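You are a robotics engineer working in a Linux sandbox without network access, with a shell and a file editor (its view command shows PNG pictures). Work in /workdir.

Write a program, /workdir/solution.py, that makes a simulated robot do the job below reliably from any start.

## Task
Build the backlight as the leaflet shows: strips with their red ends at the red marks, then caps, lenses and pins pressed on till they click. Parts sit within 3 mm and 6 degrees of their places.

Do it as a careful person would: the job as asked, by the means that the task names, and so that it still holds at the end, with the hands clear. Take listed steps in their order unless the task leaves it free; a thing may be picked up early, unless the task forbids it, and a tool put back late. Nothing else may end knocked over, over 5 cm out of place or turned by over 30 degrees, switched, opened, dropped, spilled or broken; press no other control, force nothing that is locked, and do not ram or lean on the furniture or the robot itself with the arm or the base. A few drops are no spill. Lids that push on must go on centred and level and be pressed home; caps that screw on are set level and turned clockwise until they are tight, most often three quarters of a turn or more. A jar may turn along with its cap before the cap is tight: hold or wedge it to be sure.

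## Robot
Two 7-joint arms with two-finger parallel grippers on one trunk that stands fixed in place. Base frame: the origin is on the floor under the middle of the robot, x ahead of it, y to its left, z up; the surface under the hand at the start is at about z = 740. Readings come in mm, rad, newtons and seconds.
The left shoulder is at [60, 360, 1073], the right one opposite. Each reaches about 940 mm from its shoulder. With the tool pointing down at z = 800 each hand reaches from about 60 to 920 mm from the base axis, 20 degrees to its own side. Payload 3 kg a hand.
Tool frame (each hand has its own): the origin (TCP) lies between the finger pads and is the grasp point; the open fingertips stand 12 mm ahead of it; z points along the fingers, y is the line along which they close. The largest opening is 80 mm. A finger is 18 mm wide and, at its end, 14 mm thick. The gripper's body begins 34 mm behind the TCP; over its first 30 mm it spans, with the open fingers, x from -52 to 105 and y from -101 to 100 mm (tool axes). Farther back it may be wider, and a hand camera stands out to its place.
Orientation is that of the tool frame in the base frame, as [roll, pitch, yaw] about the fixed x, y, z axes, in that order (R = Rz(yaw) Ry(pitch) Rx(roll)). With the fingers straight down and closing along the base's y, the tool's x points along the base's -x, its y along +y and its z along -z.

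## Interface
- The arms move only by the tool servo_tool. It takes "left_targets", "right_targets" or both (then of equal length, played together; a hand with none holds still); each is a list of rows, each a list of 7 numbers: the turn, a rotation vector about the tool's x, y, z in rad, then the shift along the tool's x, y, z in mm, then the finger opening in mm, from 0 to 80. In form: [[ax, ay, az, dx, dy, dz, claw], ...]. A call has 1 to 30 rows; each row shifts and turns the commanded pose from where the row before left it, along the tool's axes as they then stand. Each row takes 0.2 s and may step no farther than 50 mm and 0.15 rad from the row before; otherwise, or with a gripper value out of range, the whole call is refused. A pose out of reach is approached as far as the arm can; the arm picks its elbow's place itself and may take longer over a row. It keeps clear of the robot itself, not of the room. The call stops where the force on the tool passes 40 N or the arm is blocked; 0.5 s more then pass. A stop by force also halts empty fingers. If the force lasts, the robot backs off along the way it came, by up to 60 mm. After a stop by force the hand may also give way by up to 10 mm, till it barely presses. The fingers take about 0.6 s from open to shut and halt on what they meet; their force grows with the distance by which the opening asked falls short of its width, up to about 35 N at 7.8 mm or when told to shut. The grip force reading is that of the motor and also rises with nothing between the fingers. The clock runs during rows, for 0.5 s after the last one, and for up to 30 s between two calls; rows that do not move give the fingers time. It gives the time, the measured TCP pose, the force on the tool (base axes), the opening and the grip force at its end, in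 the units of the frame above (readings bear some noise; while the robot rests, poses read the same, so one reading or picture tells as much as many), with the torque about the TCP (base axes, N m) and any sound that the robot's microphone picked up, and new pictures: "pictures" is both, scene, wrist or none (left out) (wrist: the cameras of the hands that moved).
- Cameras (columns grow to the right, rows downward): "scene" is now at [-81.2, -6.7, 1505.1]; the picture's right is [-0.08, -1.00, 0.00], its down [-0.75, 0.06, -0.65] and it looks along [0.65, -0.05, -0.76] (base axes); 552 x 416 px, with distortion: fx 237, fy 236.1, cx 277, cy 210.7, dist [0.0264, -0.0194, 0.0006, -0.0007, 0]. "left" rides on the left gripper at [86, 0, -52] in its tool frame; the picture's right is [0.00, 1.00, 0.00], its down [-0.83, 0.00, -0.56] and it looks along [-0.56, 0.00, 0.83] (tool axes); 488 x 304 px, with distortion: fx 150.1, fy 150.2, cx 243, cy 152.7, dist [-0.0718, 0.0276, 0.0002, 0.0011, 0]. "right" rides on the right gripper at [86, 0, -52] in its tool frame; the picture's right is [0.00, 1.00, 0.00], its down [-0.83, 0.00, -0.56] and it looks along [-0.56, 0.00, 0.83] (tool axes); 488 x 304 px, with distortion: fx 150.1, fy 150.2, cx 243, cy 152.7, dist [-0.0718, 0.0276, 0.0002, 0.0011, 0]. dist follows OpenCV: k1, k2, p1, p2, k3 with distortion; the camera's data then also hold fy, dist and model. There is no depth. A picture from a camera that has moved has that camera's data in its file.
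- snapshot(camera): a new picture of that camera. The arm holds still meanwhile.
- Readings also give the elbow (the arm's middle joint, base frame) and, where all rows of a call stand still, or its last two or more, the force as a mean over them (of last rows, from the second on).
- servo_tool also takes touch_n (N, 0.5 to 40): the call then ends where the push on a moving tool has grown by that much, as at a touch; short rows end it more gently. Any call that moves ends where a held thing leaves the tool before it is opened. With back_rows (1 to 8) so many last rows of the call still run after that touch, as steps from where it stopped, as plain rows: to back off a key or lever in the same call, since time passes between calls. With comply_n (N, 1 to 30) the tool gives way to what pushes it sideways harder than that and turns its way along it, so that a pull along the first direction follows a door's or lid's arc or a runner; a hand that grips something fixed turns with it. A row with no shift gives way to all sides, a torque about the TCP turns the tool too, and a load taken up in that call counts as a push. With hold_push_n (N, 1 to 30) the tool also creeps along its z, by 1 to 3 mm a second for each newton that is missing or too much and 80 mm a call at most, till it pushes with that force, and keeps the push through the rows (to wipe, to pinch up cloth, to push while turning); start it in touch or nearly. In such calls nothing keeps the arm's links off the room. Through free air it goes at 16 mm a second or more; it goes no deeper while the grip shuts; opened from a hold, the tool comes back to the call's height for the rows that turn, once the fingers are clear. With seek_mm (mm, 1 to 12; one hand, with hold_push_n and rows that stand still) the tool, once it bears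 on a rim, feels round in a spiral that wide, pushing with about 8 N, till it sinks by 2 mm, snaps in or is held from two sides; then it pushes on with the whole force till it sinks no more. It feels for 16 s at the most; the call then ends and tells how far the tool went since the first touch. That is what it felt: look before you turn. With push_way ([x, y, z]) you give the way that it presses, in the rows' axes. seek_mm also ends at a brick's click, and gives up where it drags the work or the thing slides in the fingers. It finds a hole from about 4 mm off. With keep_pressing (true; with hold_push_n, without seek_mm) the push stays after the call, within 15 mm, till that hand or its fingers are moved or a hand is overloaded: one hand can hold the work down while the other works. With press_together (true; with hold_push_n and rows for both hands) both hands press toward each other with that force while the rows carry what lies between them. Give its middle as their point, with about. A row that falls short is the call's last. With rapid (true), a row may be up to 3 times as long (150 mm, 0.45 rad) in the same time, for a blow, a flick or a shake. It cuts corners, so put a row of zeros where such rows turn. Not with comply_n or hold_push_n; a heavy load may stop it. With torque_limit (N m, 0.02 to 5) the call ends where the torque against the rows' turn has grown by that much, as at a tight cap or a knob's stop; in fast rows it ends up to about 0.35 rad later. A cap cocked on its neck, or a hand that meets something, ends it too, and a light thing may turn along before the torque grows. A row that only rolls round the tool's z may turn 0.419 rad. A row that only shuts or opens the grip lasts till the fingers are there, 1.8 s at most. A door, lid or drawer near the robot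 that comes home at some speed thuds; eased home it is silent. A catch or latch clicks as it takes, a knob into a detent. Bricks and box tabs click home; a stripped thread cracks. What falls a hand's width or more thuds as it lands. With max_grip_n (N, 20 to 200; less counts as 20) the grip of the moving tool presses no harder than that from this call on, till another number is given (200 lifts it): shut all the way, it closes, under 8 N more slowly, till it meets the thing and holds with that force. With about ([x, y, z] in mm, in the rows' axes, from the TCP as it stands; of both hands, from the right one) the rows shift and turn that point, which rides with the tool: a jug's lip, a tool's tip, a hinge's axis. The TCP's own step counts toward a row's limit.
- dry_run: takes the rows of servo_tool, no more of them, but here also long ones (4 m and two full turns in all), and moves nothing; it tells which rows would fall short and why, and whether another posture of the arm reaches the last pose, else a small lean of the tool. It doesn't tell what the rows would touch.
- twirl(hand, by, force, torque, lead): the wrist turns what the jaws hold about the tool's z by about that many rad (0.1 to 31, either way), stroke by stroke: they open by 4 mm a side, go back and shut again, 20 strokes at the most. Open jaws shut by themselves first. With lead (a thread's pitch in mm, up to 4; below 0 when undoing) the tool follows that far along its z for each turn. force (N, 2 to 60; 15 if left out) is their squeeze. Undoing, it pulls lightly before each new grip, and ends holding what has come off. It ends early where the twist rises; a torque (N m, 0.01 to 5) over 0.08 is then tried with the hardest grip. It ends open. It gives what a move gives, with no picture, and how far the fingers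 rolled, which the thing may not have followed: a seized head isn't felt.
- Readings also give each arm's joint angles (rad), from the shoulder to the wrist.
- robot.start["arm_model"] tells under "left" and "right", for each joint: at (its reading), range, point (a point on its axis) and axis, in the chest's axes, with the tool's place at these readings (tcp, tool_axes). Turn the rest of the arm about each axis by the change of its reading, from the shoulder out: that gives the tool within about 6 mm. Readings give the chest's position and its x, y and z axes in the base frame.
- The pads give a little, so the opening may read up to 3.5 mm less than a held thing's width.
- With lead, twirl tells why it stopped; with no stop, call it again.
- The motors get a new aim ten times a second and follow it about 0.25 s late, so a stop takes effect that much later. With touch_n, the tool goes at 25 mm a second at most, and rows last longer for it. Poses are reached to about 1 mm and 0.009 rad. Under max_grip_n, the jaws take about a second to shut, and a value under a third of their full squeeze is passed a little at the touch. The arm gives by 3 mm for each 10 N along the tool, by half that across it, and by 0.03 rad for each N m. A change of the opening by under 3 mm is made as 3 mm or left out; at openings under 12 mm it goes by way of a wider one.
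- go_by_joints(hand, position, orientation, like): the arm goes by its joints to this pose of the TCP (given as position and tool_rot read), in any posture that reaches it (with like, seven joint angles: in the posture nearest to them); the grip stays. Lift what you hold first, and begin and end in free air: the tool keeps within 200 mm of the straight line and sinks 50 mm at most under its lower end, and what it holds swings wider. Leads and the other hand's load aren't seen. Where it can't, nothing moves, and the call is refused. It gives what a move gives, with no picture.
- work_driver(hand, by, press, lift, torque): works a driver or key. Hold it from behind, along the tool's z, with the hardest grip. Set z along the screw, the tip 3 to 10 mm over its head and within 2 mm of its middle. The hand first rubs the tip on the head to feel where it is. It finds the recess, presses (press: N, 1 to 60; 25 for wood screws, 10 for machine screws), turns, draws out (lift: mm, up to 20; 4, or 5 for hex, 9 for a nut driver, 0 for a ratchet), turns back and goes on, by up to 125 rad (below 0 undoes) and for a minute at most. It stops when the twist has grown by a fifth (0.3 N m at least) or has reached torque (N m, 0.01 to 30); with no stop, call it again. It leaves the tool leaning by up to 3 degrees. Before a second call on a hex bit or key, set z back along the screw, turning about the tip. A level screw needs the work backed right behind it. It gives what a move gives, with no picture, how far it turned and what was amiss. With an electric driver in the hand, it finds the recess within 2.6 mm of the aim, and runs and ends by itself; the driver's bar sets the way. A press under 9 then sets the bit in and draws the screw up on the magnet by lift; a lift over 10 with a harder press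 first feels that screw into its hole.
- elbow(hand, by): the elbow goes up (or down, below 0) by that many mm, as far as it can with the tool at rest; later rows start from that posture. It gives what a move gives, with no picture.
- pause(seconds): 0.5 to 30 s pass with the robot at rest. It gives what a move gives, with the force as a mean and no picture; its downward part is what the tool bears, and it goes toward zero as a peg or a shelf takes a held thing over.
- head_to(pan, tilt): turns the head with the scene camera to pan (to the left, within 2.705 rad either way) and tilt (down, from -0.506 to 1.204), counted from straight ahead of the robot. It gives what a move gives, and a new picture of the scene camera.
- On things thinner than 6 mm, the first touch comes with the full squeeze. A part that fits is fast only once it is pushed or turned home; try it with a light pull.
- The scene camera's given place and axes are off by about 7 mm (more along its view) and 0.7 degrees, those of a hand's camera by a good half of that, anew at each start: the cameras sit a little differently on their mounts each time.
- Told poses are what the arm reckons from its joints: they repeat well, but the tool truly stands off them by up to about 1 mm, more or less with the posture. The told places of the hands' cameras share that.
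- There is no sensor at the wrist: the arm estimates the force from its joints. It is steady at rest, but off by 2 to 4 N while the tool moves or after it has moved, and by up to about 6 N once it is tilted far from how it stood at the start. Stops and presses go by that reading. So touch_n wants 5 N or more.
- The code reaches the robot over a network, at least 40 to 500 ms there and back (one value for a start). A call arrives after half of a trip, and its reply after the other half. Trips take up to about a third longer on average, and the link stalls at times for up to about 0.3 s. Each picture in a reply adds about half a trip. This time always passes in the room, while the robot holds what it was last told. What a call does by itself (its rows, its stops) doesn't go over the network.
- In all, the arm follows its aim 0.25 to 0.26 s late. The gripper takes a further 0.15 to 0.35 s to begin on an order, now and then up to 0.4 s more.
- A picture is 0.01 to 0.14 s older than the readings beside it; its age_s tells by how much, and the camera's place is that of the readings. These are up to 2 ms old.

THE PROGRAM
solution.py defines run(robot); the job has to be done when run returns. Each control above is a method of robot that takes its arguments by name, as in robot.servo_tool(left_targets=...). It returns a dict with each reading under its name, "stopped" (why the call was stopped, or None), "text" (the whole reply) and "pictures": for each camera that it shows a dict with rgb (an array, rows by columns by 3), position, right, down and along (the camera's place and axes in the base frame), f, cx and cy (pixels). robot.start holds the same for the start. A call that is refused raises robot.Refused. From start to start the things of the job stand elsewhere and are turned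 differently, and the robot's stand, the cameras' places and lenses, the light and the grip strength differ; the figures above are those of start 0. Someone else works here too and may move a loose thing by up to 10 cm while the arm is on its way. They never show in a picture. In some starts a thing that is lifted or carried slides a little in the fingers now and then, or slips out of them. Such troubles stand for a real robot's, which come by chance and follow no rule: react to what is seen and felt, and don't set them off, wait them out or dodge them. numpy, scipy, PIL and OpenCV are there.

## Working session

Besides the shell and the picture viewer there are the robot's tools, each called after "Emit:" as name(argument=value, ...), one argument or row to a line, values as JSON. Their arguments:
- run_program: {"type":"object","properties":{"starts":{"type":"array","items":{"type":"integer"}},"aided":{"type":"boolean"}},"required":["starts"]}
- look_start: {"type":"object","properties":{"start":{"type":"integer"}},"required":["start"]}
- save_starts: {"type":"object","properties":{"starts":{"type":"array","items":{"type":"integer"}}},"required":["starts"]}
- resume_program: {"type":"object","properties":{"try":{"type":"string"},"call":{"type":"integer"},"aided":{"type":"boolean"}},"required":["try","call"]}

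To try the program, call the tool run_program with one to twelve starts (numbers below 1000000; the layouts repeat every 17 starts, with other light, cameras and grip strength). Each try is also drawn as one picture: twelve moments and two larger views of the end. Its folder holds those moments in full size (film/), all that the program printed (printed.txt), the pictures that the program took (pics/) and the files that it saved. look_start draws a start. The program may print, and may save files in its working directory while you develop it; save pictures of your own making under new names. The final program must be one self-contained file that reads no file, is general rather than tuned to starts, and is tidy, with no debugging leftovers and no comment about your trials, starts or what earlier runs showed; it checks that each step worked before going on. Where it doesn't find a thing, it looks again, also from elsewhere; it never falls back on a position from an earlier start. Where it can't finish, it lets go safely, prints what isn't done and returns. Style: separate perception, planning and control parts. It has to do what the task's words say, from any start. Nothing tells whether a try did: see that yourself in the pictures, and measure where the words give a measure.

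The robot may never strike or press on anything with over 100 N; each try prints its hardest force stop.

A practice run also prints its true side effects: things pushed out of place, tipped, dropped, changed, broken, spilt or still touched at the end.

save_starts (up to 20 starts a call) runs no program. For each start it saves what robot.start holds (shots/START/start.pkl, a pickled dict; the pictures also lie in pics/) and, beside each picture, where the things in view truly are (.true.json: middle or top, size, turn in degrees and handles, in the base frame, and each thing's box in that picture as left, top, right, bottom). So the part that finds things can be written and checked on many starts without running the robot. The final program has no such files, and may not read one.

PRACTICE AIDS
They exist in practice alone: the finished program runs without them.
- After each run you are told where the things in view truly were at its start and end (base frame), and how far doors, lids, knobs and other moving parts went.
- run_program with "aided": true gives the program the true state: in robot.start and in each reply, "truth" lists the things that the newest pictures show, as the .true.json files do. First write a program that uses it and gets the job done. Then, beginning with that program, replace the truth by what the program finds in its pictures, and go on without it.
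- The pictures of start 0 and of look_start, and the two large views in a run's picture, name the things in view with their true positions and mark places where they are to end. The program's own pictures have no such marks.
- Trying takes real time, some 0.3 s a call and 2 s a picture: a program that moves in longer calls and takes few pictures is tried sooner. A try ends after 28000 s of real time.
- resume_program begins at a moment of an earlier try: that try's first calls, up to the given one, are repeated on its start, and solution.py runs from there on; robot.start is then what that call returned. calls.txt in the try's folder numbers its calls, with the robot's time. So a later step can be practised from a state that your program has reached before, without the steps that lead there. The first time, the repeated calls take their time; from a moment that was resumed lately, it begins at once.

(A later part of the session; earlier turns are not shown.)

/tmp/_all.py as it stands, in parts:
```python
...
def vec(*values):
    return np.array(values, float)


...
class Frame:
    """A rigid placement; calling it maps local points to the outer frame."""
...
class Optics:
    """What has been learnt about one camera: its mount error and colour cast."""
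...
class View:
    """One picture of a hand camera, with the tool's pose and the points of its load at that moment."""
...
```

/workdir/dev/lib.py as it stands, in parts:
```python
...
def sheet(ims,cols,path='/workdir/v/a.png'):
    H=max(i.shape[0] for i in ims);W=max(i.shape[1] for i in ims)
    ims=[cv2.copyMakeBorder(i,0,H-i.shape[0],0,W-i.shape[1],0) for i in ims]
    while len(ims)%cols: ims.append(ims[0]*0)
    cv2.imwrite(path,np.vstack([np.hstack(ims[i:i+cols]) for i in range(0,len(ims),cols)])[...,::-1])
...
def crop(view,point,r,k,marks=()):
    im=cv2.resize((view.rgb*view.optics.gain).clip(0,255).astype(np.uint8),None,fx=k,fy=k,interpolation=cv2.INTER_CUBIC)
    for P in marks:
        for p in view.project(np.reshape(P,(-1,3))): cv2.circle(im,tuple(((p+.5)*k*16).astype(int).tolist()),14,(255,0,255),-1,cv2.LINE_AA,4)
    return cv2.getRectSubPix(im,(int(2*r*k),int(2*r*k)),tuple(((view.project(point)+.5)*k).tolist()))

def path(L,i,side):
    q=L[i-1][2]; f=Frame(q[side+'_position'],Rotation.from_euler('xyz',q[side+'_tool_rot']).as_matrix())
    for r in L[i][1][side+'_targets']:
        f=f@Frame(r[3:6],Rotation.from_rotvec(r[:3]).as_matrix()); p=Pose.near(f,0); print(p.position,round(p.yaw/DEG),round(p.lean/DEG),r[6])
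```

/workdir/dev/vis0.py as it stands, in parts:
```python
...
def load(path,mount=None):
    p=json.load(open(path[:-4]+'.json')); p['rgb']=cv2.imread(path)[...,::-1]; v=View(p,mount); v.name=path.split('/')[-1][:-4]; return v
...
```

Emit:
run_program(
  starts=[177,178,179,180,181,182,183,184,185,186,187,188],
)

```text
start 177: the program ran to its end; ended at 837 s after 300 calls; force stops 0; side effects: none; picture: runs/042_start177/film.png
truly, at the start (base frame, mm): backlight chassis middle [532.0, -157.0, 750.0], turned 174.0 degrees; diode strip middle [720.0, -326.0, 762.0], turned -1.0 degrees; diode strip middle [719.0, -376.0, 762.0], turned -1.0 degrees; diode strip middle [718.0, -426.0, 762.0], turned -1.0 degrees; retaining cap middle [776.0, -504.0, 745.0], turned 76.0 degrees; retaining cap middle [672.0, -480.0, 757.0], turned -92.0 degrees; diode lens middle [819.0, 230.0, 744.0], turned 129.0 degrees; diode lens middle [734.0, 216.0, 756.0], turned 18.0 degrees; diode lens middle [748.0, 15.0, 744.0], turned -62.0 degrees; diode lens middle [681.0, 293.0, 744.0], turned -52.0 degrees; diode lens middle [692.0, 196.0, 756.0], turned -92.0 degrees; diode lens middle [691.0, 154.0, 756.0], turned -92.0 degrees; diode lens middle [666.0, 247.0, 756.0], turned -168.0 degrees; diode lens middle [640.0, 210.0, 756.0], turned 156.0 degrees; diode lens middle [685.0, 93.0, 744.0], turned -4.0 degrees; support pin middle [618.0, 274.0, 748.0], turned 59.0 degrees
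truly, at the end (base frame, mm): backlight chassis middle [533.0, -159.0, 750.0], turned 174.0 degrees; diode strip middle [539.0, -99.0, 755.0], turned 174.0 degrees; diode strip middle [533.0, -158.0, 755.0], turned 174.0 degrees; diode strip middle [527.0, -218.0, 755.0], turned 174.0 degrees; retaining cap middle [399.0, -145.0, 759.0], turned -139.0 degrees; retaining cap middle [400.0, -145.0, 770.0], turned -141.0 degrees; retaining cap middle [650.0, -171.0, 759.0], turned -80.0 degrees; retaining cap middle [656.0, -111.0, 759.0], turned 140.0 degrees; retaining cap middle [405.0, -85.0, 759.0], turned 9.0 degrees; diode lens middle [819.0, 230.0, 744.0], turned 129.0 degrees; diode lens middle [734.0, 216.0, 756.0], turned 18.0 degrees; diode lens middle [748.0, 15.0, 744.0], turned -62.0 degrees; diode lens middle [681.0, 293.0, 744.0], turned -52.0 degrees; diode lens middle [692.0, 196.0, 756.0], turned -92.0 degrees; diode lens middle [691.0, 154.0, 756.0], turned -92.0 degrees; diode lens middle [666.0, 247.0, 756.0], turned -168.0 degrees
Trying again: the right hand lost its load.
Trying again: no loose cap is in sight.
Trying again: no loose cap is in sight.
Trying again: no loose cap is in sight.
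Trying again: no loose cap is in sight.
Trying again: no loose cap is in sight.
Trying again: no loose cap is in sight.
Trying again: no loose cap is in sight.
Trying again: no loose cap is in sight.
Trying again: no loose cap is in sight.
Trying again: no loose cap is in sight.
Trying again: no loose cap is in sight.
Trying again: no loose cap is in sight.
Not done: cap at (135, 60), lens at (-80, -60), lens at (0, -60), lens at (80, -60), lens at (-80, 0), lens at (0, 0), lens at (80, 0), lens at (-80, 60), lens at (0, 60), lens at (80, 60), pin at (-40, 30), pin at (40, -30)

start 178: the program ran to its end; ended at 1053 s after 462 calls; force stops 1, the hardest at 40 N; side effects: none; picture: runs/042_start178/film.png
truly, at the start (base frame, mm): backlight chassis middle [620.0, 20.0, 750.0], turned 8.0 degrees; diode strip middle [576.0, -161.0, 762.0], turned 4.0 degrees; diode strip middle [579.0, -211.0, 762.0], turned 4.0 degrees; diode strip middle [582.0, -261.0, 762.0], turned 4.0 degrees; retaining cap middle [718.0, -337.0, 745.0], turned 169.0 degrees; retaining cap middle [684.0, -421.0, 745.0], turned -143.0 degrees; retaining cap middle [533.0, -484.0, 745.0], turned -155.0 degrees; diode lens middle [644.0, 436.0, 744.0], turned -24.0 degrees; diode lens middle [766.0, 267.0, 756.0], turned -87.0 degrees; diode lens middle [768.0, 225.0, 756.0], turned -87.0 degrees; diode lens middle [717.0, 306.0, 756.0], turned -87.0 degrees; diode lens middle [720.0, 264.0, 756.0], turned -87.0 degrees; diode lens middle [722.0, 222.0, 756.0], turned -87.0 degrees; diode lens middle [690.0, 399.0, 744.0], turned -40.0 degrees; diode lens middle [674.0, 261.0, 756.0], turned -87.0 degrees; diode lens middle [627.0, 174.0, 744.0], turned -136.0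 degrees
truly, at the end (base frame, mm): backlight chassis middle [622.0, 17.0, 750.0], turned 9.0 degrees; diode strip middle [613.0, 76.0, 755.0], turned 9.0 degrees; diode strip middle [622.0, 16.0, 755.0], turned 9.0 degrees; diode strip middle [633.0, -42.0, 755.0], turned 9.0 degrees; retaining cap middle [496.0, 57.0, 759.0], turned -137.0 degrees; retaining cap middle [756.0, 39.0, 759.0], turned 171.0 degrees; retaining cap middle [506.0, -2.0, 759.0], turned -63.0 degrees; retaining cap middle [765.0, -20.0, 759.0], turned 29.0 degrees; retaining cap middle [516.0, -62.0, 759.0], turned -78.0 degrees; retaining cap middle [746.0, 98.0, 759.0], turned 100.0 degrees; diode lens middle [543.0, 3.0, 757.0], turned -69.0 degrees; diode lens middle [633.0, -42.0, 757.0], turned -161.0 degrees; diode lens middle [622.0, 16.0, 757.0], turned -117.0 degrees; diode lens middle [712.0, -30.0, 757.0], turned -132.0 degrees; diode lens middle [701.0, 29.0, 757.0], turned -86.0 degrees; diode lens middle [613.0, 76.0, 757.0], turned -87.0 degrees
The backlight is built.

start 179: the program ran to its end; ended at 1108 s after 584 calls; force stops 2, the hardest at 40 N; side effects: none; picture: runs/042_start179/film.png
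truly, at the start (base frame, mm): backlight chassis middle [608.0, -80.0, 750.0], turned 2.0 degrees; diode strip middle [552.0, -246.0, 762.0], turned 3.0 degrees; diode strip middle [555.0, -296.0, 762.0], turned 3.0 degrees; diode strip middle [557.0, -346.0, 762.0], turned 3.0 degrees; retaining cap middle [794.0, -422.0, 757.0], turned -69.0 degrees; retaining cap middle [729.0, -563.0, 745.0], turned 30.0 degrees; retaining cap middle [748.0, -409.0, 757.0], turned -118.0 degrees; retaining cap middle [540.0, -561.0, 745.0], turned -18.0 degrees; retaining cap middle [514.0, -433.0, 745.0], turned -12.0 degrees; diode lens middle [764.0, 347.0, 744.0], turned -152.0 degrees; diode lens middle [747.0, 220.0, 756.0], turned -90.0 degrees; diode lens middle [737.0, 110.0, 744.0], turned -56.0 degrees; diode lens middle [701.0, 262.0, 756.0], turned -90.0 degrees; diode lens middle [701.0, 220.0, 756.0], turned -90.0 degrees; diode lens middle [723.0, 163.0, 756.0], turned -121.0 degrees; diode lens middle [796.0, 181.0, 744.0], turned -94.0 degrees
truly, at the end (base frame, mm): backlight chassis middle [615.0, -76.0, 750.0], turned 3.0 degrees; diode strip middle [612.0, -16.0, 755.0], turned 3.0 degrees; diode strip middle [615.0, -76.0, 755.0], turned 3.0 degrees; diode strip middle [619.0, -136.0, 755.0], turned 3.0 degrees; retaining cap middle [747.0, -8.0, 759.0], turned 52.0 degrees; retaining cap middle [501.0, -143.0, 759.0], turned -13.0 degrees; retaining cap middle [750.0, -68.0, 759.0], turned -141.0 degrees; retaining cap middle [494.0, -23.0, 759.0], turned 27.0 degrees; retaining cap middle [754.0, -128.0, 759.0], turned -31.0 degrees; retaining cap middle [498.0, -83.0, 759.0], turned 55.0 degrees; diode lens middle [539.0, -140.0, 757.0], turned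 -151.0 degrees; diode lens middle [692.0, -11.0, 757.0], turned -87.0 degrees; diode lens middle [619.0, -136.0, 757.0], turned -150.0 degrees; diode lens middle [695.0, -71.0, 757.0], turned -133.0 degrees; diode lens middle [612.0, -16.0, 757.0], turned -89.0 degrees; diode lens middle [532.0, -21.0, 757.0], turned -180.0 degrees
Trying again: the right hand lost its load.
Trying again: the left hand lost its load.
The backlight is built.

start 180: the program ran to its end; ended at 865 s after 446 calls; force stops 1, the hardest at 42 N; side effects: none; picture: runs/042_start180/film.png
truly, at the start (base frame, mm): backlight chassis middle [654.0, 39.0, 750.0], turned -27.0 degrees; diode strip middle [694.0, -176.0, 762.0], turned -1.0 degrees; diode strip middle [693.0, -226.0, 762.0], turned -1.0 degrees; diode strip middle [691.0, -276.0, 762.0], turned -1.0 degrees; retaining cap middle [694.0, -368.0, 745.0], turned 104.0 degrees; retaining cap middle [799.0, -353.0, 757.0], turned -83.0 degrees; retaining cap middle [708.0, -432.0, 745.0], turned -139.0 degrees; diode lens middle [639.0, 487.0, 744.0], turned 137.0 degrees; diode lens middle [759.0, 346.0, 756.0], turned 160.0 degrees; diode lens middle [775.0, 272.0, 756.0], turned -89.0 degrees; diode lens middle [747.0, 473.0, 744.0], turned 90.0 degrees; diode lens middle [728.0, 313.0, 756.0], turned -89.0 degrees; diode lens middle [729.0, 271.0, 756.0], turned -89.0 degrees; diode lens middle [664.0, 400.0, 744.0], turned -175.0 degrees; diode lens middle [633.0, 343.0, 756.0], turned 168.0 degrees; diode lens middle [683.0, 271.0, 756.0], turned -89.0 degrees
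truly, at the end (base frame, mm): backlight chassis middle [656.0, 38.0, 750.0], turned -27.0 degrees; diode strip middle [684.0, 92.0, 755.0], turned -27.0 degrees; diode strip middle [656.0, 38.0, 755.0], turned -27.0 degrees; diode strip middle [629.0, -16.0, 755.0], turned -27.0 degrees; retaining cap middle [777.0, -23.0, 759.0], turned -82.0 degrees; retaining cap middle [749.0, -77.0, 759.0], turned 90.0 degrees; retaining cap middle [579.0, 145.0, 759.0], turned -70.0 degrees; retaining cap middle [804.0, 30.0, 759.0], turned -31.0 degrees; retaining cap middle [524.0, 38.0, 759.0], turned -39.0 degrees; retaining cap middle [551.0, 92.0, 759.0], turned 56.0 degrees; diode lens middle [585.0, 75.0, 757.0], turned 47.0 degrees; diode lens middle [700.0, -52.0, 757.0], turned 159.0 degrees; diode lens middle [656.0, 38.0, 757.0], turned -164.0 degrees; diode lens middle [558.0, 20.0, 757.0], turned 15.0 degrees; diode lens middle [727.0, 2.0, 757.0], turned -149.0 degrees; diode lens middle [755.0, 55.0, 757.0], turned -90.0 degrees
The backlight is built.

start 181: the program ran to its end; ended at 1175 s after 525 calls; force stops 2, the hardest at 44 N; side effects: none; picture: runs/042_start181/film.png
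truly, at the start (base frame, mm): backlight chassis middle [636.0, -151.0, 750.0], turned 173.0 degrees; diode strip middle [662.0, -314.0, 762.0], turned 3.0 degrees; diode strip middle [665.0, -364.0, 762.0], turned 3.0 degrees; diode strip middle [667.0, -414.0, 762.0], turned 3.0 degrees; retaining cap middle [711.0, -580.0, 745.0], turned 1.0 degrees; retaining cap middle [770.0, -489.0, 745.0], turned -142.0 degrees; retaining cap middle [706.0, -610.0, 745.0], turned 16.0 degrees; retaining cap middle [542.0, -597.0, 745.0], turned -127.0 degrees; diode lens middle [815.0, 257.0, 756.0], turned -100.0 degrees; diode lens middle [805.0, 218.0, 756.0], turned -79.0 degrees; diode lens middle [714.0, 93.0, 744.0], turned -90.0 degrees; diode lens middle [752.0, 251.0, 756.0], turned -79.0 degrees; diode lens middle [757.0, 160.0, 756.0], turned -133.0 degrees; diode lens middle [762.0, 11.0, 744.0], turned -23.0 degrees; diode lens middle [707.0, 242.0, 756.0], turned -79.0 degrees; diode lens middle [714.0, 201.0, 756.0], turned -79.0 degrees
truly, at the end (base frame, mm): backlight chassis middle [635.0, -149.0, 750.0], turned 173.0 degrees; diode strip middle [643.0, -90.0, 755.0], turned 173.0 degrees; diode strip middle [635.0, -149.0, 755.0], turned 173.0 degrees; diode strip middle [627.0, -209.0, 755.0], turned 173.0 degrees; retaining cap middle [509.0, -72.0, 759.0], turned -14.0 degrees; retaining cap middle [752.0, -164.0, 759.0], turned 142.0 degrees; retaining cap middle [493.0, -191.0, 759.0], turned 120.0 degrees; retaining cap middle [760.0, -105.0, 759.0], turned 25.0 degrees; retaining cap middle [501.0, -132.0, 759.0], turned -50.0 degrees; diode lens middle [714.0, -159.0, 757.0], turned -42.0 degrees; diode lens middle [722.0, -100.0, 757.0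], turned 12.0 degrees; diode lens middle [564.0, -80.0, 757.0], turned 179.0 degrees; diode lens middle [627.0, -209.0, 757.0], turned 174.0 degrees; diode lens middle [635.0, -149.0, 757.0], turned -179.0 degrees; diode lens middle [643.0, -90.0, 757.0], turned -25.0 degrees; diode lens middle [548.0, -199.0, 757.0], turned 174.0 degrees
Trying again: the lens did not click.
The backlight is built.

start 182: the program ran to its end; ended at 1134 s after 522 calls; force stops 1, the hardest at 40 N; side effects: none; picture: runs/042_start182/film.png
truly, at the start (base frame, mm): backlight chassis middle [583.0, 1.0, 750.0], turned -18.0 degrees; diode strip middle [675.0, -199.0, 762.0], turned 8.0 degrees; diode strip middle [682.0, -249.0, 762.0], turned 8.0 degrees; diode strip middle [689.0, -298.0, 762.0], turned 8.0 degrees; retaining cap middle [761.0, -368.0, 757.0], turned -90.0 degrees; retaining cap middle [761.0, -408.0, 757.0], turned -90.0 degrees; retaining cap middle [491.0, -371.0, 745.0], turned -7.0 degrees; retaining cap middle [695.0, -460.0, 745.0], turned -45.0 degrees; retaining cap middle [489.0, -275.0, 745.0], turned -44.0 degrees; retaining cap middle [569.0, -468.0, 745.0], turned 154.0 degrees; diode lens middle [760.0, 326.0, 756.0], turned -8.0 degrees; diode lens middle [896.0, 278.0, 744.0], turned -115.0 degrees; diode lens middle [804.0, 261.0, 744.0], turned -90.0 degrees; diode lens middle [594.0, 388.0, 744.0], turned -62.0 degrees; diode lens middle [741.0, 263.0, 756.0], turned 142.0 degrees; diode lens middle [701.0, 228.0, 756.0], turned -90.0 degrees
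truly, at the end (base frame, mm): backlight chassis middle [586.0, -2.0, 750.0], turned -18.0 degrees; diode strip middle [604.0, 55.0, 755.0], turned -18.0 degrees; diode strip middle [586.0, -3.0, 755.0], turned -17.0 degrees; diode strip middle [568.0, -60.0, 755.0], turned -18.0 degrees; retaining cap middle [492.0, 90.0, 759.0], turned -62.0 degrees; retaining cap middle [715.0, -43.0, 759.0], turned 164.0 degrees; retaining cap middle [474.0, 33.0, 759.0], turned -2.0 degrees; retaining cap middle [733.0, 14.0, 759.0], turned 19.0 degrees; retaining cap middle [455.0, -24.0, 759.0], turned -42.0 degrees; retaining cap middle [697.0, -100.0, 759.0], turned 109.0 degrees; diode lens middle [492.0, -36.0, 757.0], turned -91.0 degrees; diode lens middle [510.0, 21.0, 757.0], turned 96.0 degrees; diode lens middle [568.0, -60.0, 757.0], turned 153.0 degrees; diode lens middle [644.0, -84.0, 757.0], turned -92.0 degrees; diode lens middle [662.0, -27.0, 757.0], turned 94.0 degrees; diode lens middle [680.0, 31.0, 757.0], turned -90.0 degrees
Trying again: the lens did not click.
Trying again: the right hand lost its load.
The backlight is built.

start 183: the program ran to its end; ended at 961 s after 465 calls; force stops 0; side effects: none; picture: runs/042_start183/film.png
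truly, at the start (base frame, mm): backlight chassis middle [619.0, -9.0, 750.0], turned -93.0 degrees; diode strip middle [673.0, -221.0, 762.0], turned 1.0 degrees; diode strip middle [674.0, -271.0, 762.0], turned 1.0 degrees; diode strip middle [674.0, -321.0, 762.0], turned 1.0 degrees; retaining cap middle [690.0, -537.0, 745.0], turned 60.0 degrees; retaining cap middle [665.0, -502.0, 745.0], turned 152.0 degrees; retaining cap middle [507.0, -369.0, 745.0], turned 114.0 degrees; retaining cap middle [477.0, -415.0, 745.0], turned -33.0 degrees; diode lens middle [808.0, 371.0, 744.0], turned 24.0 degrees; diode lens middle [780.0, 173.0, 744.0], turned 18.0 degrees; diode lens middle [797.0, 213.0, 744.0], turned -106.0 degrees; diode lens middle [769.0, 428.0, 744.0], turned -131.0 degrees; diode lens middle [701.0, 270.0, 756.0], turned -90.0 degrees; diode lens middle [723.0, 176.0, 744.0], turned -95.0 degrees; diode lens middle [555.0, 249.0, 744.0], turned -135.0 degrees; diode lens middle [655.0, 270.0, 756.0], turned -90.0 degrees
truly, at the end (base frame, mm): backlight chassis middle [619.0, -12.0, 750.0], turned -92.0 degrees; diode strip middle [559.0, -10.0, 755.0], turned -92.0 degrees; diode strip middle [619.0, -12.0, 755.0], turned -92.0 degrees; diode strip middle [679.0, -14.0, 755.0], turned -92.0 degrees; retaining cap middle [623.0, 106.0, 759.0], turned 31.0 degrees; retaining cap middle [614.0, -147.0, 759.0], turned 64.0 degrees; retaining cap middle [563.0, 108.0, 759.0], turned 106.0 degrees; retaining cap middle [674.0, -149.0, 759.0], turned 18.0 degrees; retaining cap middle [683.0, 104.0, 759.0], turned 27.0 degrees; retaining cap middle [554.0, -145.0, 759.0], turned 12.0 degrees; diode lens middle [559.0, -10.0, 757.0], turned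 177.0 degrees; diode lens middle [682.0, 66.0, 757.0], turned 17.0 degrees; diode lens middle [677.0, -94.0, 757.0], turned -121.0 degrees; diode lens middle [556.0, -90.0, 757.0], turned -129.0 degrees; diode lens middle [617.0, -92.0, 757.0], turned 165.0 degrees; diode lens middle [562.0, 70.0, 757.0], turned -35.0 degrees
The backlight is built.

start 184: the program ran to its end; ended at 980 s after 498 calls; force stops 0; side effects: none; picture: runs/042_start184/film.png
truly, at the start (base frame, mm): backlight chassis middle [694.0, -2.0, 750.0], turned -170.0 degrees; diode strip middle [689.0, -201.0, 762.0], turned 0.0 degrees; diode strip middle [689.0, -251.0, 762.0], turned 0.0 degrees; diode strip middle [688.0, -301.0, 762.0], turned 0.0 degrees; retaining cap middle [504.0, -367.0, 745.0], turned -1.0 degrees; retaining cap middle [579.0, -508.0, 745.0], turned -121.0 degrees; diode lens middle [801.0, 270.0, 756.0], turned -90.0 degrees; diode lens middle [802.0, 195.0, 749.0], turned -1.0 degrees; diode lens middle [763.0, 423.0, 744.0], turned -125.0 degrees; diode lens middle [745.0, 279.0, 756.0], turned -33.0 degrees; diode lens middle [764.0, 214.0, 756.0], turned -138.0 degrees; support pin middle [631.0, 395.0, 746.0], turned 1.0 degrees; support pin middle [561.0, 227.0, 746.0], turned -27.0 degrees; strip rest middle [689.0, -251.0, 749.0], turned -90.0 degrees; lens holder middle [778.0, 270.0, 746.0], turned -90.0 degrees; cap board middle [768.0, -405.0, 746.0], turned -90.0 degrees
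truly, at the end (base frame, mm): backlight chassis middle [699.0, -4.0, 750.0], turned -169.0 degrees; diode strip middle [688.0, 55.0, 755.0], turned -169.0 degrees; diode strip middle [698.0, -4.0, 755.0], turned -169.0 degrees; diode strip middle [710.0, -63.0, 755.0], turned -169.0 degrees; retaining cap middle [814.0, 18.0, 759.0], turned -129.0 degrees; retaining cap middle [803.0, 77.0, 759.0], turned 46.0 degrees; retaining cap middle [826.0, -41.0, 759.0], turned 87.0 degrees; retaining cap middle [577.0, -88.0, 759.0], turned 106.0 degrees; retaining cap middle [555.0, 30.0, 759.0], turned 0.0 degrees; retaining cap middle [566.0, -29.0, 759.0], turned -34.0 degrees; diode lens middle [789.0, -48.0, 757.0], turned 52.0 degrees; diode lens middle [609.0, 40.0, 757.0], turned 60.0 degrees; diode lens middle [688.0, 55.0, 757.0], turned -132.0 degrees; diode lens middle [777.0, 11.0, 757.0], turned -112.0 degrees; diode lens middle [710.0, -63.0, 757.0], turned -90.0 degrees; diode lens middle [620.0, -19.0, 757.0], turned -29.0 degrees
The backlight is built.

start 185: the program ran to its end; ended at 950 s after 427 calls; force stops 0; side effects: none; picture: runs/042_start185/film.png
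truly, at the start (base frame, mm): backlight chassis middle [612.0, 7.0, 750.0], turned -91.0 degrees; diode strip middle [693.0, -229.0, 762.0], turned -2.0 degrees; diode strip middle [691.0, -279.0, 762.0], turned -2.0 degrees; diode strip middle [689.0, -329.0, 762.0], turned -2.0 degrees; retaining cap middle [719.0, -396.0, 757.0], turned -86.0 degrees; retaining cap middle [815.0, -485.0, 745.0], turned -98.0 degrees; retaining cap middle [674.0, -399.0, 757.0], turned -86.0 degrees; retaining cap middle [779.0, -423.0, 745.0], turned -147.0 degrees; retaining cap middle [560.0, -368.0, 745.0], turned 63.0 degrees; retaining cap middle [501.0, -400.0, 745.0], turned -80.0 degrees; diode lens middle [747.0, 270.0, 756.0], turned -90.0 degrees; diode lens middle [793.0, 198.0, 744.0], turned -104.0 degrees; diode lens middle [701.0, 312.0, 756.0], turned -90.0 degrees; diode lens middle [701.0, 270.0, 756.0], turned -90.0 degrees; diode lens middle [701.0, 228.0, 756.0], turned -90.0 degrees; diode lens middle [693.0, 404.0, 744.0], turned -153.0 degrees
truly, at the end (base frame, mm): backlight chassis middle [613.0, 4.0, 750.0], turned -91.0 degrees; diode strip middle [553.0, 5.0, 755.0], turned -91.0 degrees; diode strip middle [613.0, 4.0, 755.0], turned -91.0 degrees; diode strip middle [673.0, 3.0, 755.0], turned -91.0 degrees; retaining cap middle [670.0, -132.0, 759.0], turned 123.0 degrees; retaining cap middle [550.0, -130.0, 759.0], turned 19.0 degrees; retaining cap middle [555.0, 123.0, 759.0], turned -74.0 degrees; retaining cap middle [675.0, 121.0, 759.0], turned 23.0 degrees; retaining cap middle [615.0, 122.0, 759.0], turned 64.0 degrees; retaining cap middle [610.0, -131.0, 759.0], turned -129.0 degrees; diode lens middle [555.0, 85.0, 757.0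], turned -112.0 degrees; diode lens middle [553.0, 5.0, 757.0], turned -121.0 degrees; diode lens middle [551.0, -75.0, 757.0], turned -104.0 degrees; diode lens middle [675.0, 83.0, 757.0], turned 60.0 degrees; diode lens middle [611.0, -76.0, 757.0], turned -90.0 degrees; diode lens middle [613.0, 4.0, 757.0], turned -89.0 degrees
The backlight is built.

start 186: the program ran to its end; ended at 949 s after 417 calls; force stops 0; side effects: none; picture: runs/042_start186/film.png
truly, at the start (base frame, mm): backlight chassis middle [713.0, -3.0, 750.0], turned -94.0 degrees; diode strip middle [673.0, -222.0, 762.0], turned 0.0 degrees; diode strip middle [673.0, -272.0, 762.0], turned 0.0 degrees; diode strip middle [673.0, -322.0, 762.0], turned 0.0 degrees; retaining cap middle [826.0, -455.0, 745.0], turned 34.0 degrees; retaining cap middle [644.0, -377.0, 757.0], turned -85.0 degrees; retaining cap middle [648.0, -417.0, 757.0], turned -85.0 degrees; retaining cap middle [569.0, -373.0, 745.0], turned -40.0 degrees; retaining cap middle [618.0, -466.0, 745.0], turned -15.0 degrees; diode lens middle [676.0, 415.0, 744.0], turned -90.0 degrees; diode lens middle [859.0, 208.0, 744.0], turned -82.0 degrees; diode lens middle [821.0, 216.0, 744.0], turned -102.0 degrees; diode lens middle [741.0, 331.0, 756.0], turned -2.0 degrees; diode lens middle [701.0, 270.0, 756.0], turned -90.0 degrees; diode lens middle [699.0, 202.0, 749.0], turned 0.0 degrees; diode lens middle [607.0, 311.0, 756.0], turned 83.0 degrees
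truly, at the end (base frame, mm): backlight chassis middle [714.0, -2.0, 750.0], turned -94.0 degrees; diode strip middle [654.0, 3.0, 755.0], turned -94.0 degrees; diode strip middle [713.0, -2.0, 755.0], turned -94.0 degrees; diode strip middle [773.0, -5.0, 755.0], turned -94.0 degrees; retaining cap middle [645.0, -132.0, 759.0], turned 9.0 degrees; retaining cap middle [705.0, -136.0, 759.0], turned 65.0 degrees; retaining cap middle [661.0, 120.0, 759.0], turned -96.0 degrees; retaining cap middle [765.0, -140.0, 759.0], turned 122.0 degrees; retaining cap middle [781.0, 112.0, 759.0], turned -140.0 degrees; retaining cap middle [721.0, 116.0, 759.0], turned -60.0 degrees; diode lens middle [773.0, -5.0, 757.0], turned 166.0 degrees; diode lens middle [708.0, -82.0, 757.0], turned -97.0 degrees; diode lens middle [718.0, 78.0, 757.0], turned -44.0 degrees; diode lens middle [778.0, 75.0, 757.0], turned 127.0 degrees; diode lens middle [649.0, -77.0, 757.0], turned -134.0 degrees; diode lens middle [768.0, -85.0, 757.0], turned -138.0 degrees
The backlight is built.

start 187: the program ran to its end; ended at 807 s after 415 calls; force stops 3, the hardest at 40 N; side effects: none; picture: runs/042_start187/film.png
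truly, at the start (base frame, mm): backlight chassis middle [563.0, -34.0, 750.0], turned 17.0 degrees; diode strip middle [673.0, -222.0, 762.0], turned 0.0 degrees; diode strip middle [673.0, -272.0, 762.0], turned 0.0 degrees; diode strip middle [673.0, -322.0, 762.0], turned 0.0 degrees; retaining cap middle [761.0, -405.0, 757.0], turned -107.0 degrees; retaining cap middle [707.0, -400.0, 757.0], turned -1.0 degrees; retaining cap middle [614.0, -530.0, 745.0], turned -27.0 degrees; retaining cap middle [496.0, -370.0, 745.0], turned 28.0 degrees; retaining cap middle [562.0, -460.0, 745.0], turned -83.0 degrees; diode lens middle [690.0, 357.0, 744.0], turned -50.0 degrees; diode lens middle [791.0, 376.0, 744.0], turned -75.0 degrees; diode lens middle [805.0, 232.0, 744.0], turned 5.0 degrees; diode lens middle [746.0, 380.0, 744.0], turned 30.0 degrees; diode lens middle [701.0, 270.0, 756.0], turned -90.0 degrees; diode lens middle [701.0, 228.0, 756.0], turned -90.0 degrees; diode lens middle [535.0, 255.0, 744.0], turned 78.0 degrees
truly, at the end (base frame, mm): backlight chassis middle [560.0, -33.0, 750.0], turned 18.0 degrees; diode strip middle [542.0, 24.0, 755.0], turned 18.0 degrees; diode strip middle [560.0, -34.0, 755.0], turned 18.0 degrees; diode strip middle [579.0, -91.0, 755.0], turned 18.0 degrees; retaining cap middle [689.0, 8.0, 759.0], turned -139.0 degrees; retaining cap middle [466.0, -126.0, 759.0], turned 73.0 degrees; retaining cap middle [671.0, 65.0, 759.0], turned -26.0 degrees; retaining cap middle [448.0, -69.0, 759.0], turned 74.0 degrees; retaining cap middle [430.0, -12.0, 759.0], turned 43.0 degrees; retaining cap middle [707.0, -49.0, 759.0], turned -131.0 degrees; diode lens middle [503.0, -115.0, 757.0], turned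 -81.0 degrees; diode lens middle [542.0, 24.0, 757.0], turned -137.0 degrees; diode lens middle [655.0, -66.0, 757.0], turned -84.0 degrees; diode lens middle [484.0, -58.0, 757.0], turned 0.0 degrees; diode lens middle [579.0, -91.0, 757.0], turned -135.0 degrees; diode lens middle [636.0, -9.0, 757.0], turned -90.0 degrees
The backlight is built.

start 188: the program ran to its end; ended at 827 s after 397 calls; force stops 0; side effects: none; picture: runs/042_start188/film.png
truly, at the start (base frame, mm): backlight chassis middle [501.0, -53.0, 750.0], turned 11.0 degrees; diode strip middle [673.0, -222.0, 762.0], turned 0.0 degrees; diode strip middle [673.0, -272.0, 762.0], turned 0.0 degrees; diode strip middle [673.0, -322.0, 762.0], turned 0.0 degrees; retaining cap middle [780.0, -390.0, 745.0], turned -160.0 degrees; retaining cap middle [739.0, -506.0, 745.0], turned -44.0 degrees; retaining cap middle [676.0, -381.0, 757.0], turned -91.0 degrees; retaining cap middle [551.0, -495.0, 745.0], turned 125.0 degrees; retaining cap middle [499.0, -395.0, 745.0], turned -49.0 degrees; retaining cap middle [593.0, -547.0, 745.0], turned -174.0 degrees; diode lens middle [815.0, 360.0, 744.0], turned -74.0 degrees; diode lens middle [756.0, 177.0, 756.0], turned -124.0 degrees; diode lens middle [892.0, 254.0, 744.0], turned -84.0 degrees; diode lens middle [658.0, 426.0, 744.0], turned -85.0 degrees; diode lens middle [718.0, 203.0, 756.0], turned -124.0 degrees; diode lens middle [696.0, 130.0, 749.0], turned 142.0 degrees
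truly, at the end (base frame, mm): backlight chassis middle [501.0, -51.0, 750.0], turned 13.0 degrees; diode strip middle [488.0, 7.0, 755.0], turned 13.0 degrees; diode strip middle [501.0, -51.0, 755.0], turned 13.0 degrees; diode strip middle [514.0, -109.0, 755.0], turned 13.0 degrees; retaining cap middle [646.0, -80.0, 759.0], turned 104.0 degrees; retaining cap middle [399.0, -135.0, 759.0], turned 60.0 degrees; retaining cap middle [620.0, 37.0, 759.0], turned -69.0 degrees; retaining cap middle [373.0, -18.0, 759.0], turned 168.0 degrees; retaining cap middle [633.0, -21.0, 759.0], turned -50.0 degrees; retaining cap middle [386.0, -76.0, 759.0], turned -68.0 degrees; diode lens middle [423.0, -68.0, 757.0], turned -89.0 degrees; diode lens middle [514.0, -109.0, 757.0], turned 161.0 degrees; diode lens middle [410.0, -10.0, 757.0], turned 126.0 degrees; diode lens middle [436.0, -126.0, 757.0], turned 110.0 degrees; diode lens middle [566.0, 25.0, 757.0], turned -121.0 degrees; diode lens middle [488.0, 7.0, 757.0], turned 147.0 degrees
Trying again: no loose pin is in sight.
The backlight is built.
```

```bash
cd /workdir && cmp solution.py bak/final_042.py && echo final-in-place && cat dev/endview.py && ls runs/042_start177 runs/042_start177/film && ls runs/042_start177/pics | wc -l && sed -n 130,215p runs/042_start177/calls.txt | cut -c1-170
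```

```text
final-in-place
"""endview.py run start:x,y,yaw ... : plan of the chassis, each spot from the latest picture that shows it past the gripper"""
import sys; sys.path.insert(0,'/workdir/dev')
from lib import *
import os
CAM=Frame(CAMERA,np.array([[0,1,0],[-.829,0,-.559],[-.559,0,.829]]).T)
def view(png):
    p=json.load(open(png[:-3]+'json')); p['rgb']=cv2.imread(png)[...,::-1]
    v=View(p,Optics(),Frame(),80); v.tool=v.told@CAM.inverse()
    v.gripper_boxes=[b for o in (0,25,50) for b in finger_boxes(o)]+[PALM_BOX]; return v
ims=[]
for a in sys.argv[2:]:
    s,c=a.split(':'); x,y,yaw=map(float,c.split(','))
    ch=Frame.level((x,y,740),yaw*DEG); k=1.2
    P=sorted([f for f in glob.glob(f'/workdir/runs/{sys.argv[1]}_start{s}/pics/*.png') if 'scene' not in f],key=lambda f:-int(os.path.basename(f).split('_')[0]))
    pts=ch(grid(np.arange(-176,176,1/k),-np.arange(-104,104,1/k),17)); im=np.zeros((*pts.shape[:2],3),np.uint8); todo=np.ones(pts.shape[:2],bool); used=[]
    for f in P[:45]:
        v=view(f); ok=todo&v.sees(pts)&(unit(v.camera.origin-pts)[...,2]>.55)
        if ok.sum()<600 or v.camera.origin[2]<880: continue
        im[ok]=cv2.remap(v.rgb,*np.moveaxis(v.project(pts).astype(np.float32),-1,0),cv2.INTER_CUBIC).clip(0,255)[ok]; todo&=~ok; used.append(os.path.basename(f).split('_')[0])
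    cv2.putText(im,f'{s}: '+' '.join(used),(4,12),0,.45,(255,255,0),1)
    ims.append(im)
sheet(ims,3)
runs/042_start177:
calls.txt
film
film.png
pics
printed.txt
solution.py

runs/042_start177/film:
00_0s.png
01_23s.png
02_65s.png
03_125s.png
04_166s.png
05_210s.png
06_262s.png
07_326s.png
08_411s.png
09_551s.png
10_689s.png
11_837s.png
324
130 327.6 s servo_tool
131 331.4 s servo_tool
132 333.4 s servo_tool
133 334.5 s servo_tool
134 335.3 s servo_tool
135 336.1 s servo_tool
136 336.9 s servo_tool
137 337.6 s servo_tool
138 338.4 s servo_tool
139 339.2 s servo_tool
140 340.0 s servo_tool
141 340.8 s servo_tool
142 342.0 s servo_tool
143 343.1 s servo_tool
144 344.7 s servo_tool
145 349.1 s servo_tool
146 352.5 s servo_tool
147 353.7 s servo_tool
148 355.1 s servo_tool
149 357.4 s servo_tool
150 358.8 s servo_tool
151 363.1 s servo_tool
152 364.9 s servo_tool
153 365.7 s servo_tool
154 372.4 s servo_tool
155 373.4 s servo_tool
156 376.2 s servo_tool
157 378.9 s servo_tool
158 381.3 s servo_tool
159 384.0 s servo_tool
160 386.1 s servo_tool
161 388.9 s servo_tool
162 390.2 s elbow
163 392.8 s servo_tool
164 395.2 s servo_tool
165 397.9 s servo_tool
166 411.1 s servo_tool
167 415.5 s servo_tool
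168 417.8 s servo_tool
169 419.2 s servo_tool
170 425.9 s servo_tool
171 429.9 s servo_tool
172 431.5 s servo_tool
173 432.5 s servo_tool
174 433.3 s servo_tool
175 434.5 s servo_tool
176 436.1 s servo_tool
177 437.9 s servo_tool
178 438.7 s servo_tool
179 445.4 s servo_tool
180 446.4 s servo_tool
181 449.4 s servo_tool
182 452.1 s servo_tool
183 454.4 s servo_tool
184 457.0 s servo_tool
185 459.3 s servo_tool
186 460.9 s elbow
187 463.9 s servo_tool
188 465.4 s elbow
189 468.0 s servo_tool
190 470.5 s servo_tool
191 473.1 s servo_tool
192 483.0 s servo_tool
193 485.8 s servo_tool
194 488.4 s servo_tool
195 490.7 s servo_tool
196 493.4 s servo_tool
197 495.4 s servo_tool
198 498.5 s servo_tool
199 500.9 s servo_tool
200 503.0 s servo_tool
201 505.6 s servo_tool
202 517.4 s servo_tool
203 520.0 s servo_tool
204 522.7 s servo_tool
205 525.1 s servo_tool
206 527.8 s servo_tool
207 530.0 s servo_tool
208 532.6 s servo_tool
209 535.3 s servo_tool
210 537.7 s servo_tool
211 540.4 s servo_tool
212 551.1 s servo_tool
213 554.2 s servo_tool
214 556.6 s servo_tool
215 558.7 s servo_tool
```

View /workdir/runs/042_start177/film.png

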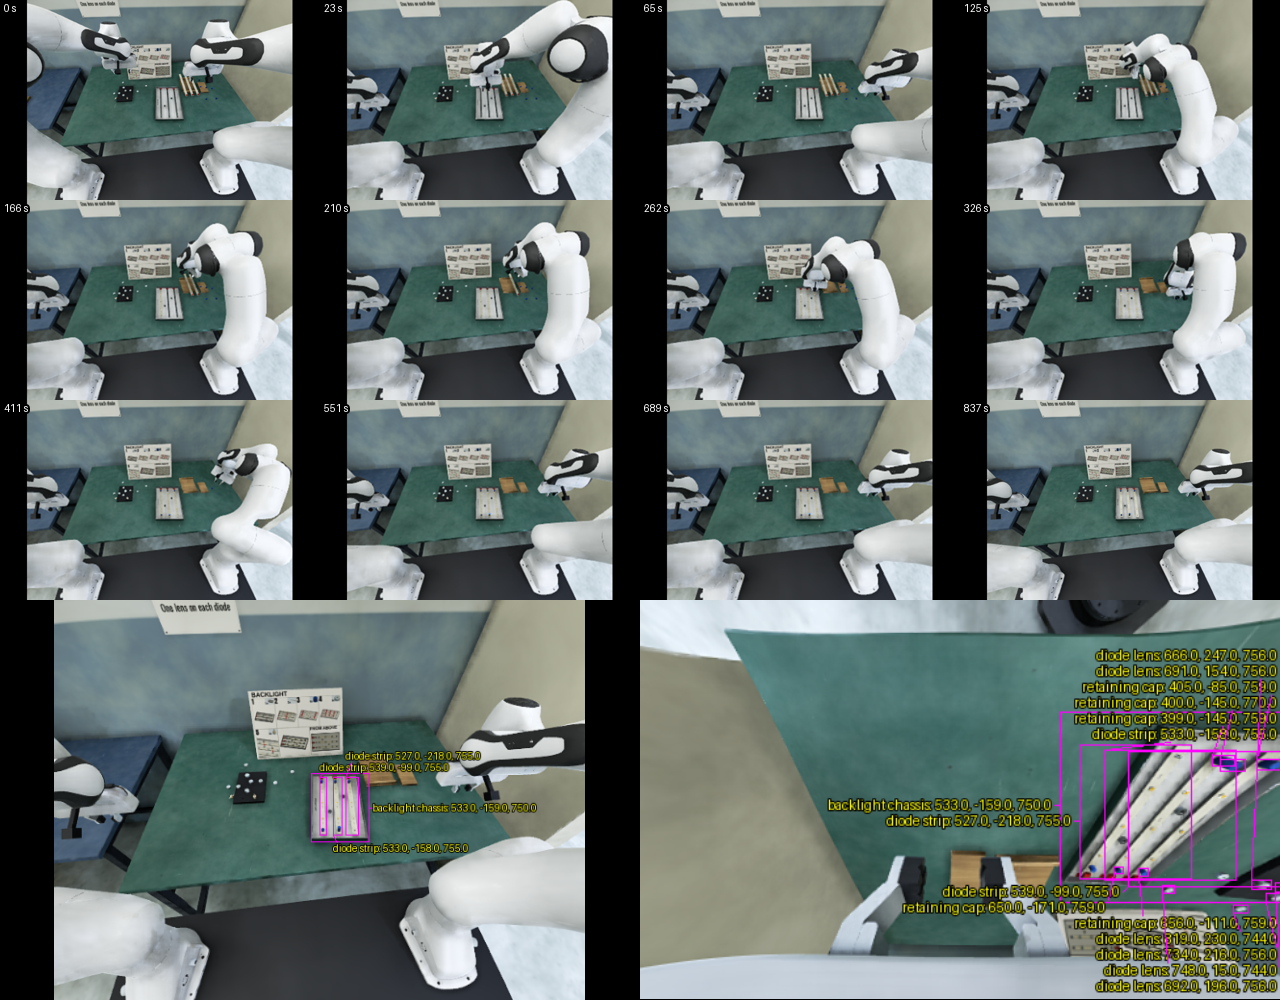

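```bash
cd /workdir && ls runs/042_start177/pics | grep png | sed -n 28,85p | tr '\n' ' '; echo; sed -n 95,131p runs/042_start177/calls.txt | tr '\n' ';' | sed 's/ servo_tool//g'; python3 - <<'EOF'
import glob,json,os
for f in sorted(glob.glob('/workdir/runs/042_start177/pics/*.json'))[28:85]:
    p=json.load(open(f)); print(os.path.basename(f)[:-5],[round(x) for x in p['position']],p.get('clock',''),end=' | ')
EOF
```

```text
053_right.png 058_right.png 060_right.png 061_right.png 062_right.png 065_right.png 069_right.png 071_right.png 082_right.png 083_right.png 084_right.png 085_right.png 088_right.png 093_right.png 094_right.png 100_right.png 101_right.png 102_right.png 103_right.png 107_right.png 117_right.png 118_right.png 121_right.png 136_right.png 138_right.png 141_right.png 155_right.png 156_right.png 160_right.png 175_right.png 176_right.png 178_right.png 181_right.png 187_left.png 188_left.png 189_left.png 190_left.png 193_right.png 195_right.png 196_right.png 197_right.png 198_right.png 200_right.png 204_right.png 215_left.png 216_left.png 217_left.png 218_left.png 222_right.png 224_right.png 225_right.png 226_right.png 229_left.png 230_left.png 231_left.png 232_left.png 234_right.png 235_right.png 
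95 274.0 s;96 277.1 s;97 279.0 s;98 280.1 s;99 280.8 s;100 281.6 s;101 282.4 s;102 283.2 s;103 283.9 s;104 284.7 s;105 285.5 s;106 286.3 s;107 287.5 s;108 289.0 s;109 290.5 s;110 294.1 s;111 296.7 s;112 299.2 s;113 300.6 s;114 304.0 s;115 306.0 s;116 307.2 s;117 307.9 s;118 308.8 s;119 309.5 s;120 310.3 s;121 311.1 s;122 311.9 s;123 312.7 s;124 313.9 s;125 315.0 s;126 316.6 s;127 320.6 s;128 323.9 s;129 326.2 s;130 327.6 s;131 331.4 s;058_right [538, -98, 923]  | 060_right [749, -461, 905]  | 061_right [720, -376, 930]  | 062_right [690, -290, 905]  | 065_right [806, -377, 849]  | 069_right [447, -148, 862]  | 071_right [447, -148, 831]  | 082_right [532, -156, 923]  | 083_right [685, -510, 906]  | 084_right [718, -426, 931]  | 085_right [690, -340, 905]  | 088_right [804, -428, 849]  | 093_right [441, -208, 863]  | 094_right [440, -207, 832]  | 100_right [526, -216, 923]  | 101_right [535, -126, 953]  | 102_right [531, -483, 872]  | 103_right [459, -464, 844]  | 107_right [572, -209, 856]  | 117_right [672, -480, 883]  | 118_right [598, -436, 842]  | 121_right [567, -146, 841]  | 136_right [657, -526, 883]  | 138_right [575, -503, 842]  | 141_right [571, -109, 841]  | 155_right [526, -571, 870]  | 156_right [452, -570, 843]  | 160_right [386, -155, 856]  | 175_right [775, -506, 868]  | 176_right [751, -597, 810]  | 178_right [751, -596, 813]  | 181_right [492, -119, 828]  | 187_left [650, 458, 1021]  | 188_left [620, 157, 1022]  | 189_left [380, 158, 1021]  | 190_left [390, 459, 1021]  | 193_right [650, -382, 1020]  | 195_right [619, -82, 1021]  | 196_right [380, -83, 1021]  | 197_right [390, -383, 1020]  | 198_right [651, -582, 870]  | 200_right [676, -490, 814]  | 204_right [492, -119, 827]  | 215_left [696, 367, 1019]  | 216_left [613, 92, 1019]  | 217_left [425, 67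, 1019]  | 218_left [436, 367, 1020]  | 222_right [695, -474, 1021]  | 224_right [664, -174, 1021]  | 225_right [424, -175, 1020]  | 226_right [435, -474, 1020]  | 229_left [670, 457, 1019]  | 230_left [648, 178, 1019]  | 231_left [454, 164, 1019]  | 232_left [464, 465, 1020]  | 234_right [675, -375, 1021]  | 235_right [622, -105, 1020]  | 
```

```bash
cd /workdir/dev && cat > v177.py <<'EOF'
from lib import *
def view(n):
    png=glob.glob(f'/workdir/runs/042_start177/pics/{n}_*.png')[0]
    p=json.load(open(png[:-3]+'json')); p['rgb']=cv2.imread(png)[...,::-1]
    return View(p,Optics(),Frame(),80)
ims=[]
for n in ('160','181','196','204','225'):
    v=view(n); im=crop(v,vec(400,-145,760),45,4); cv2.putText(im,n,(4,16),0,.6,(255,255,0),2); ims.append(im)
v=view('181'); im=cv2.resize(v.rgb.astype(np.uint8),(360,224)); ims.append(im)
sheet(ims,3)
EOF
python3 v177.py
```

```text
(no output)
```

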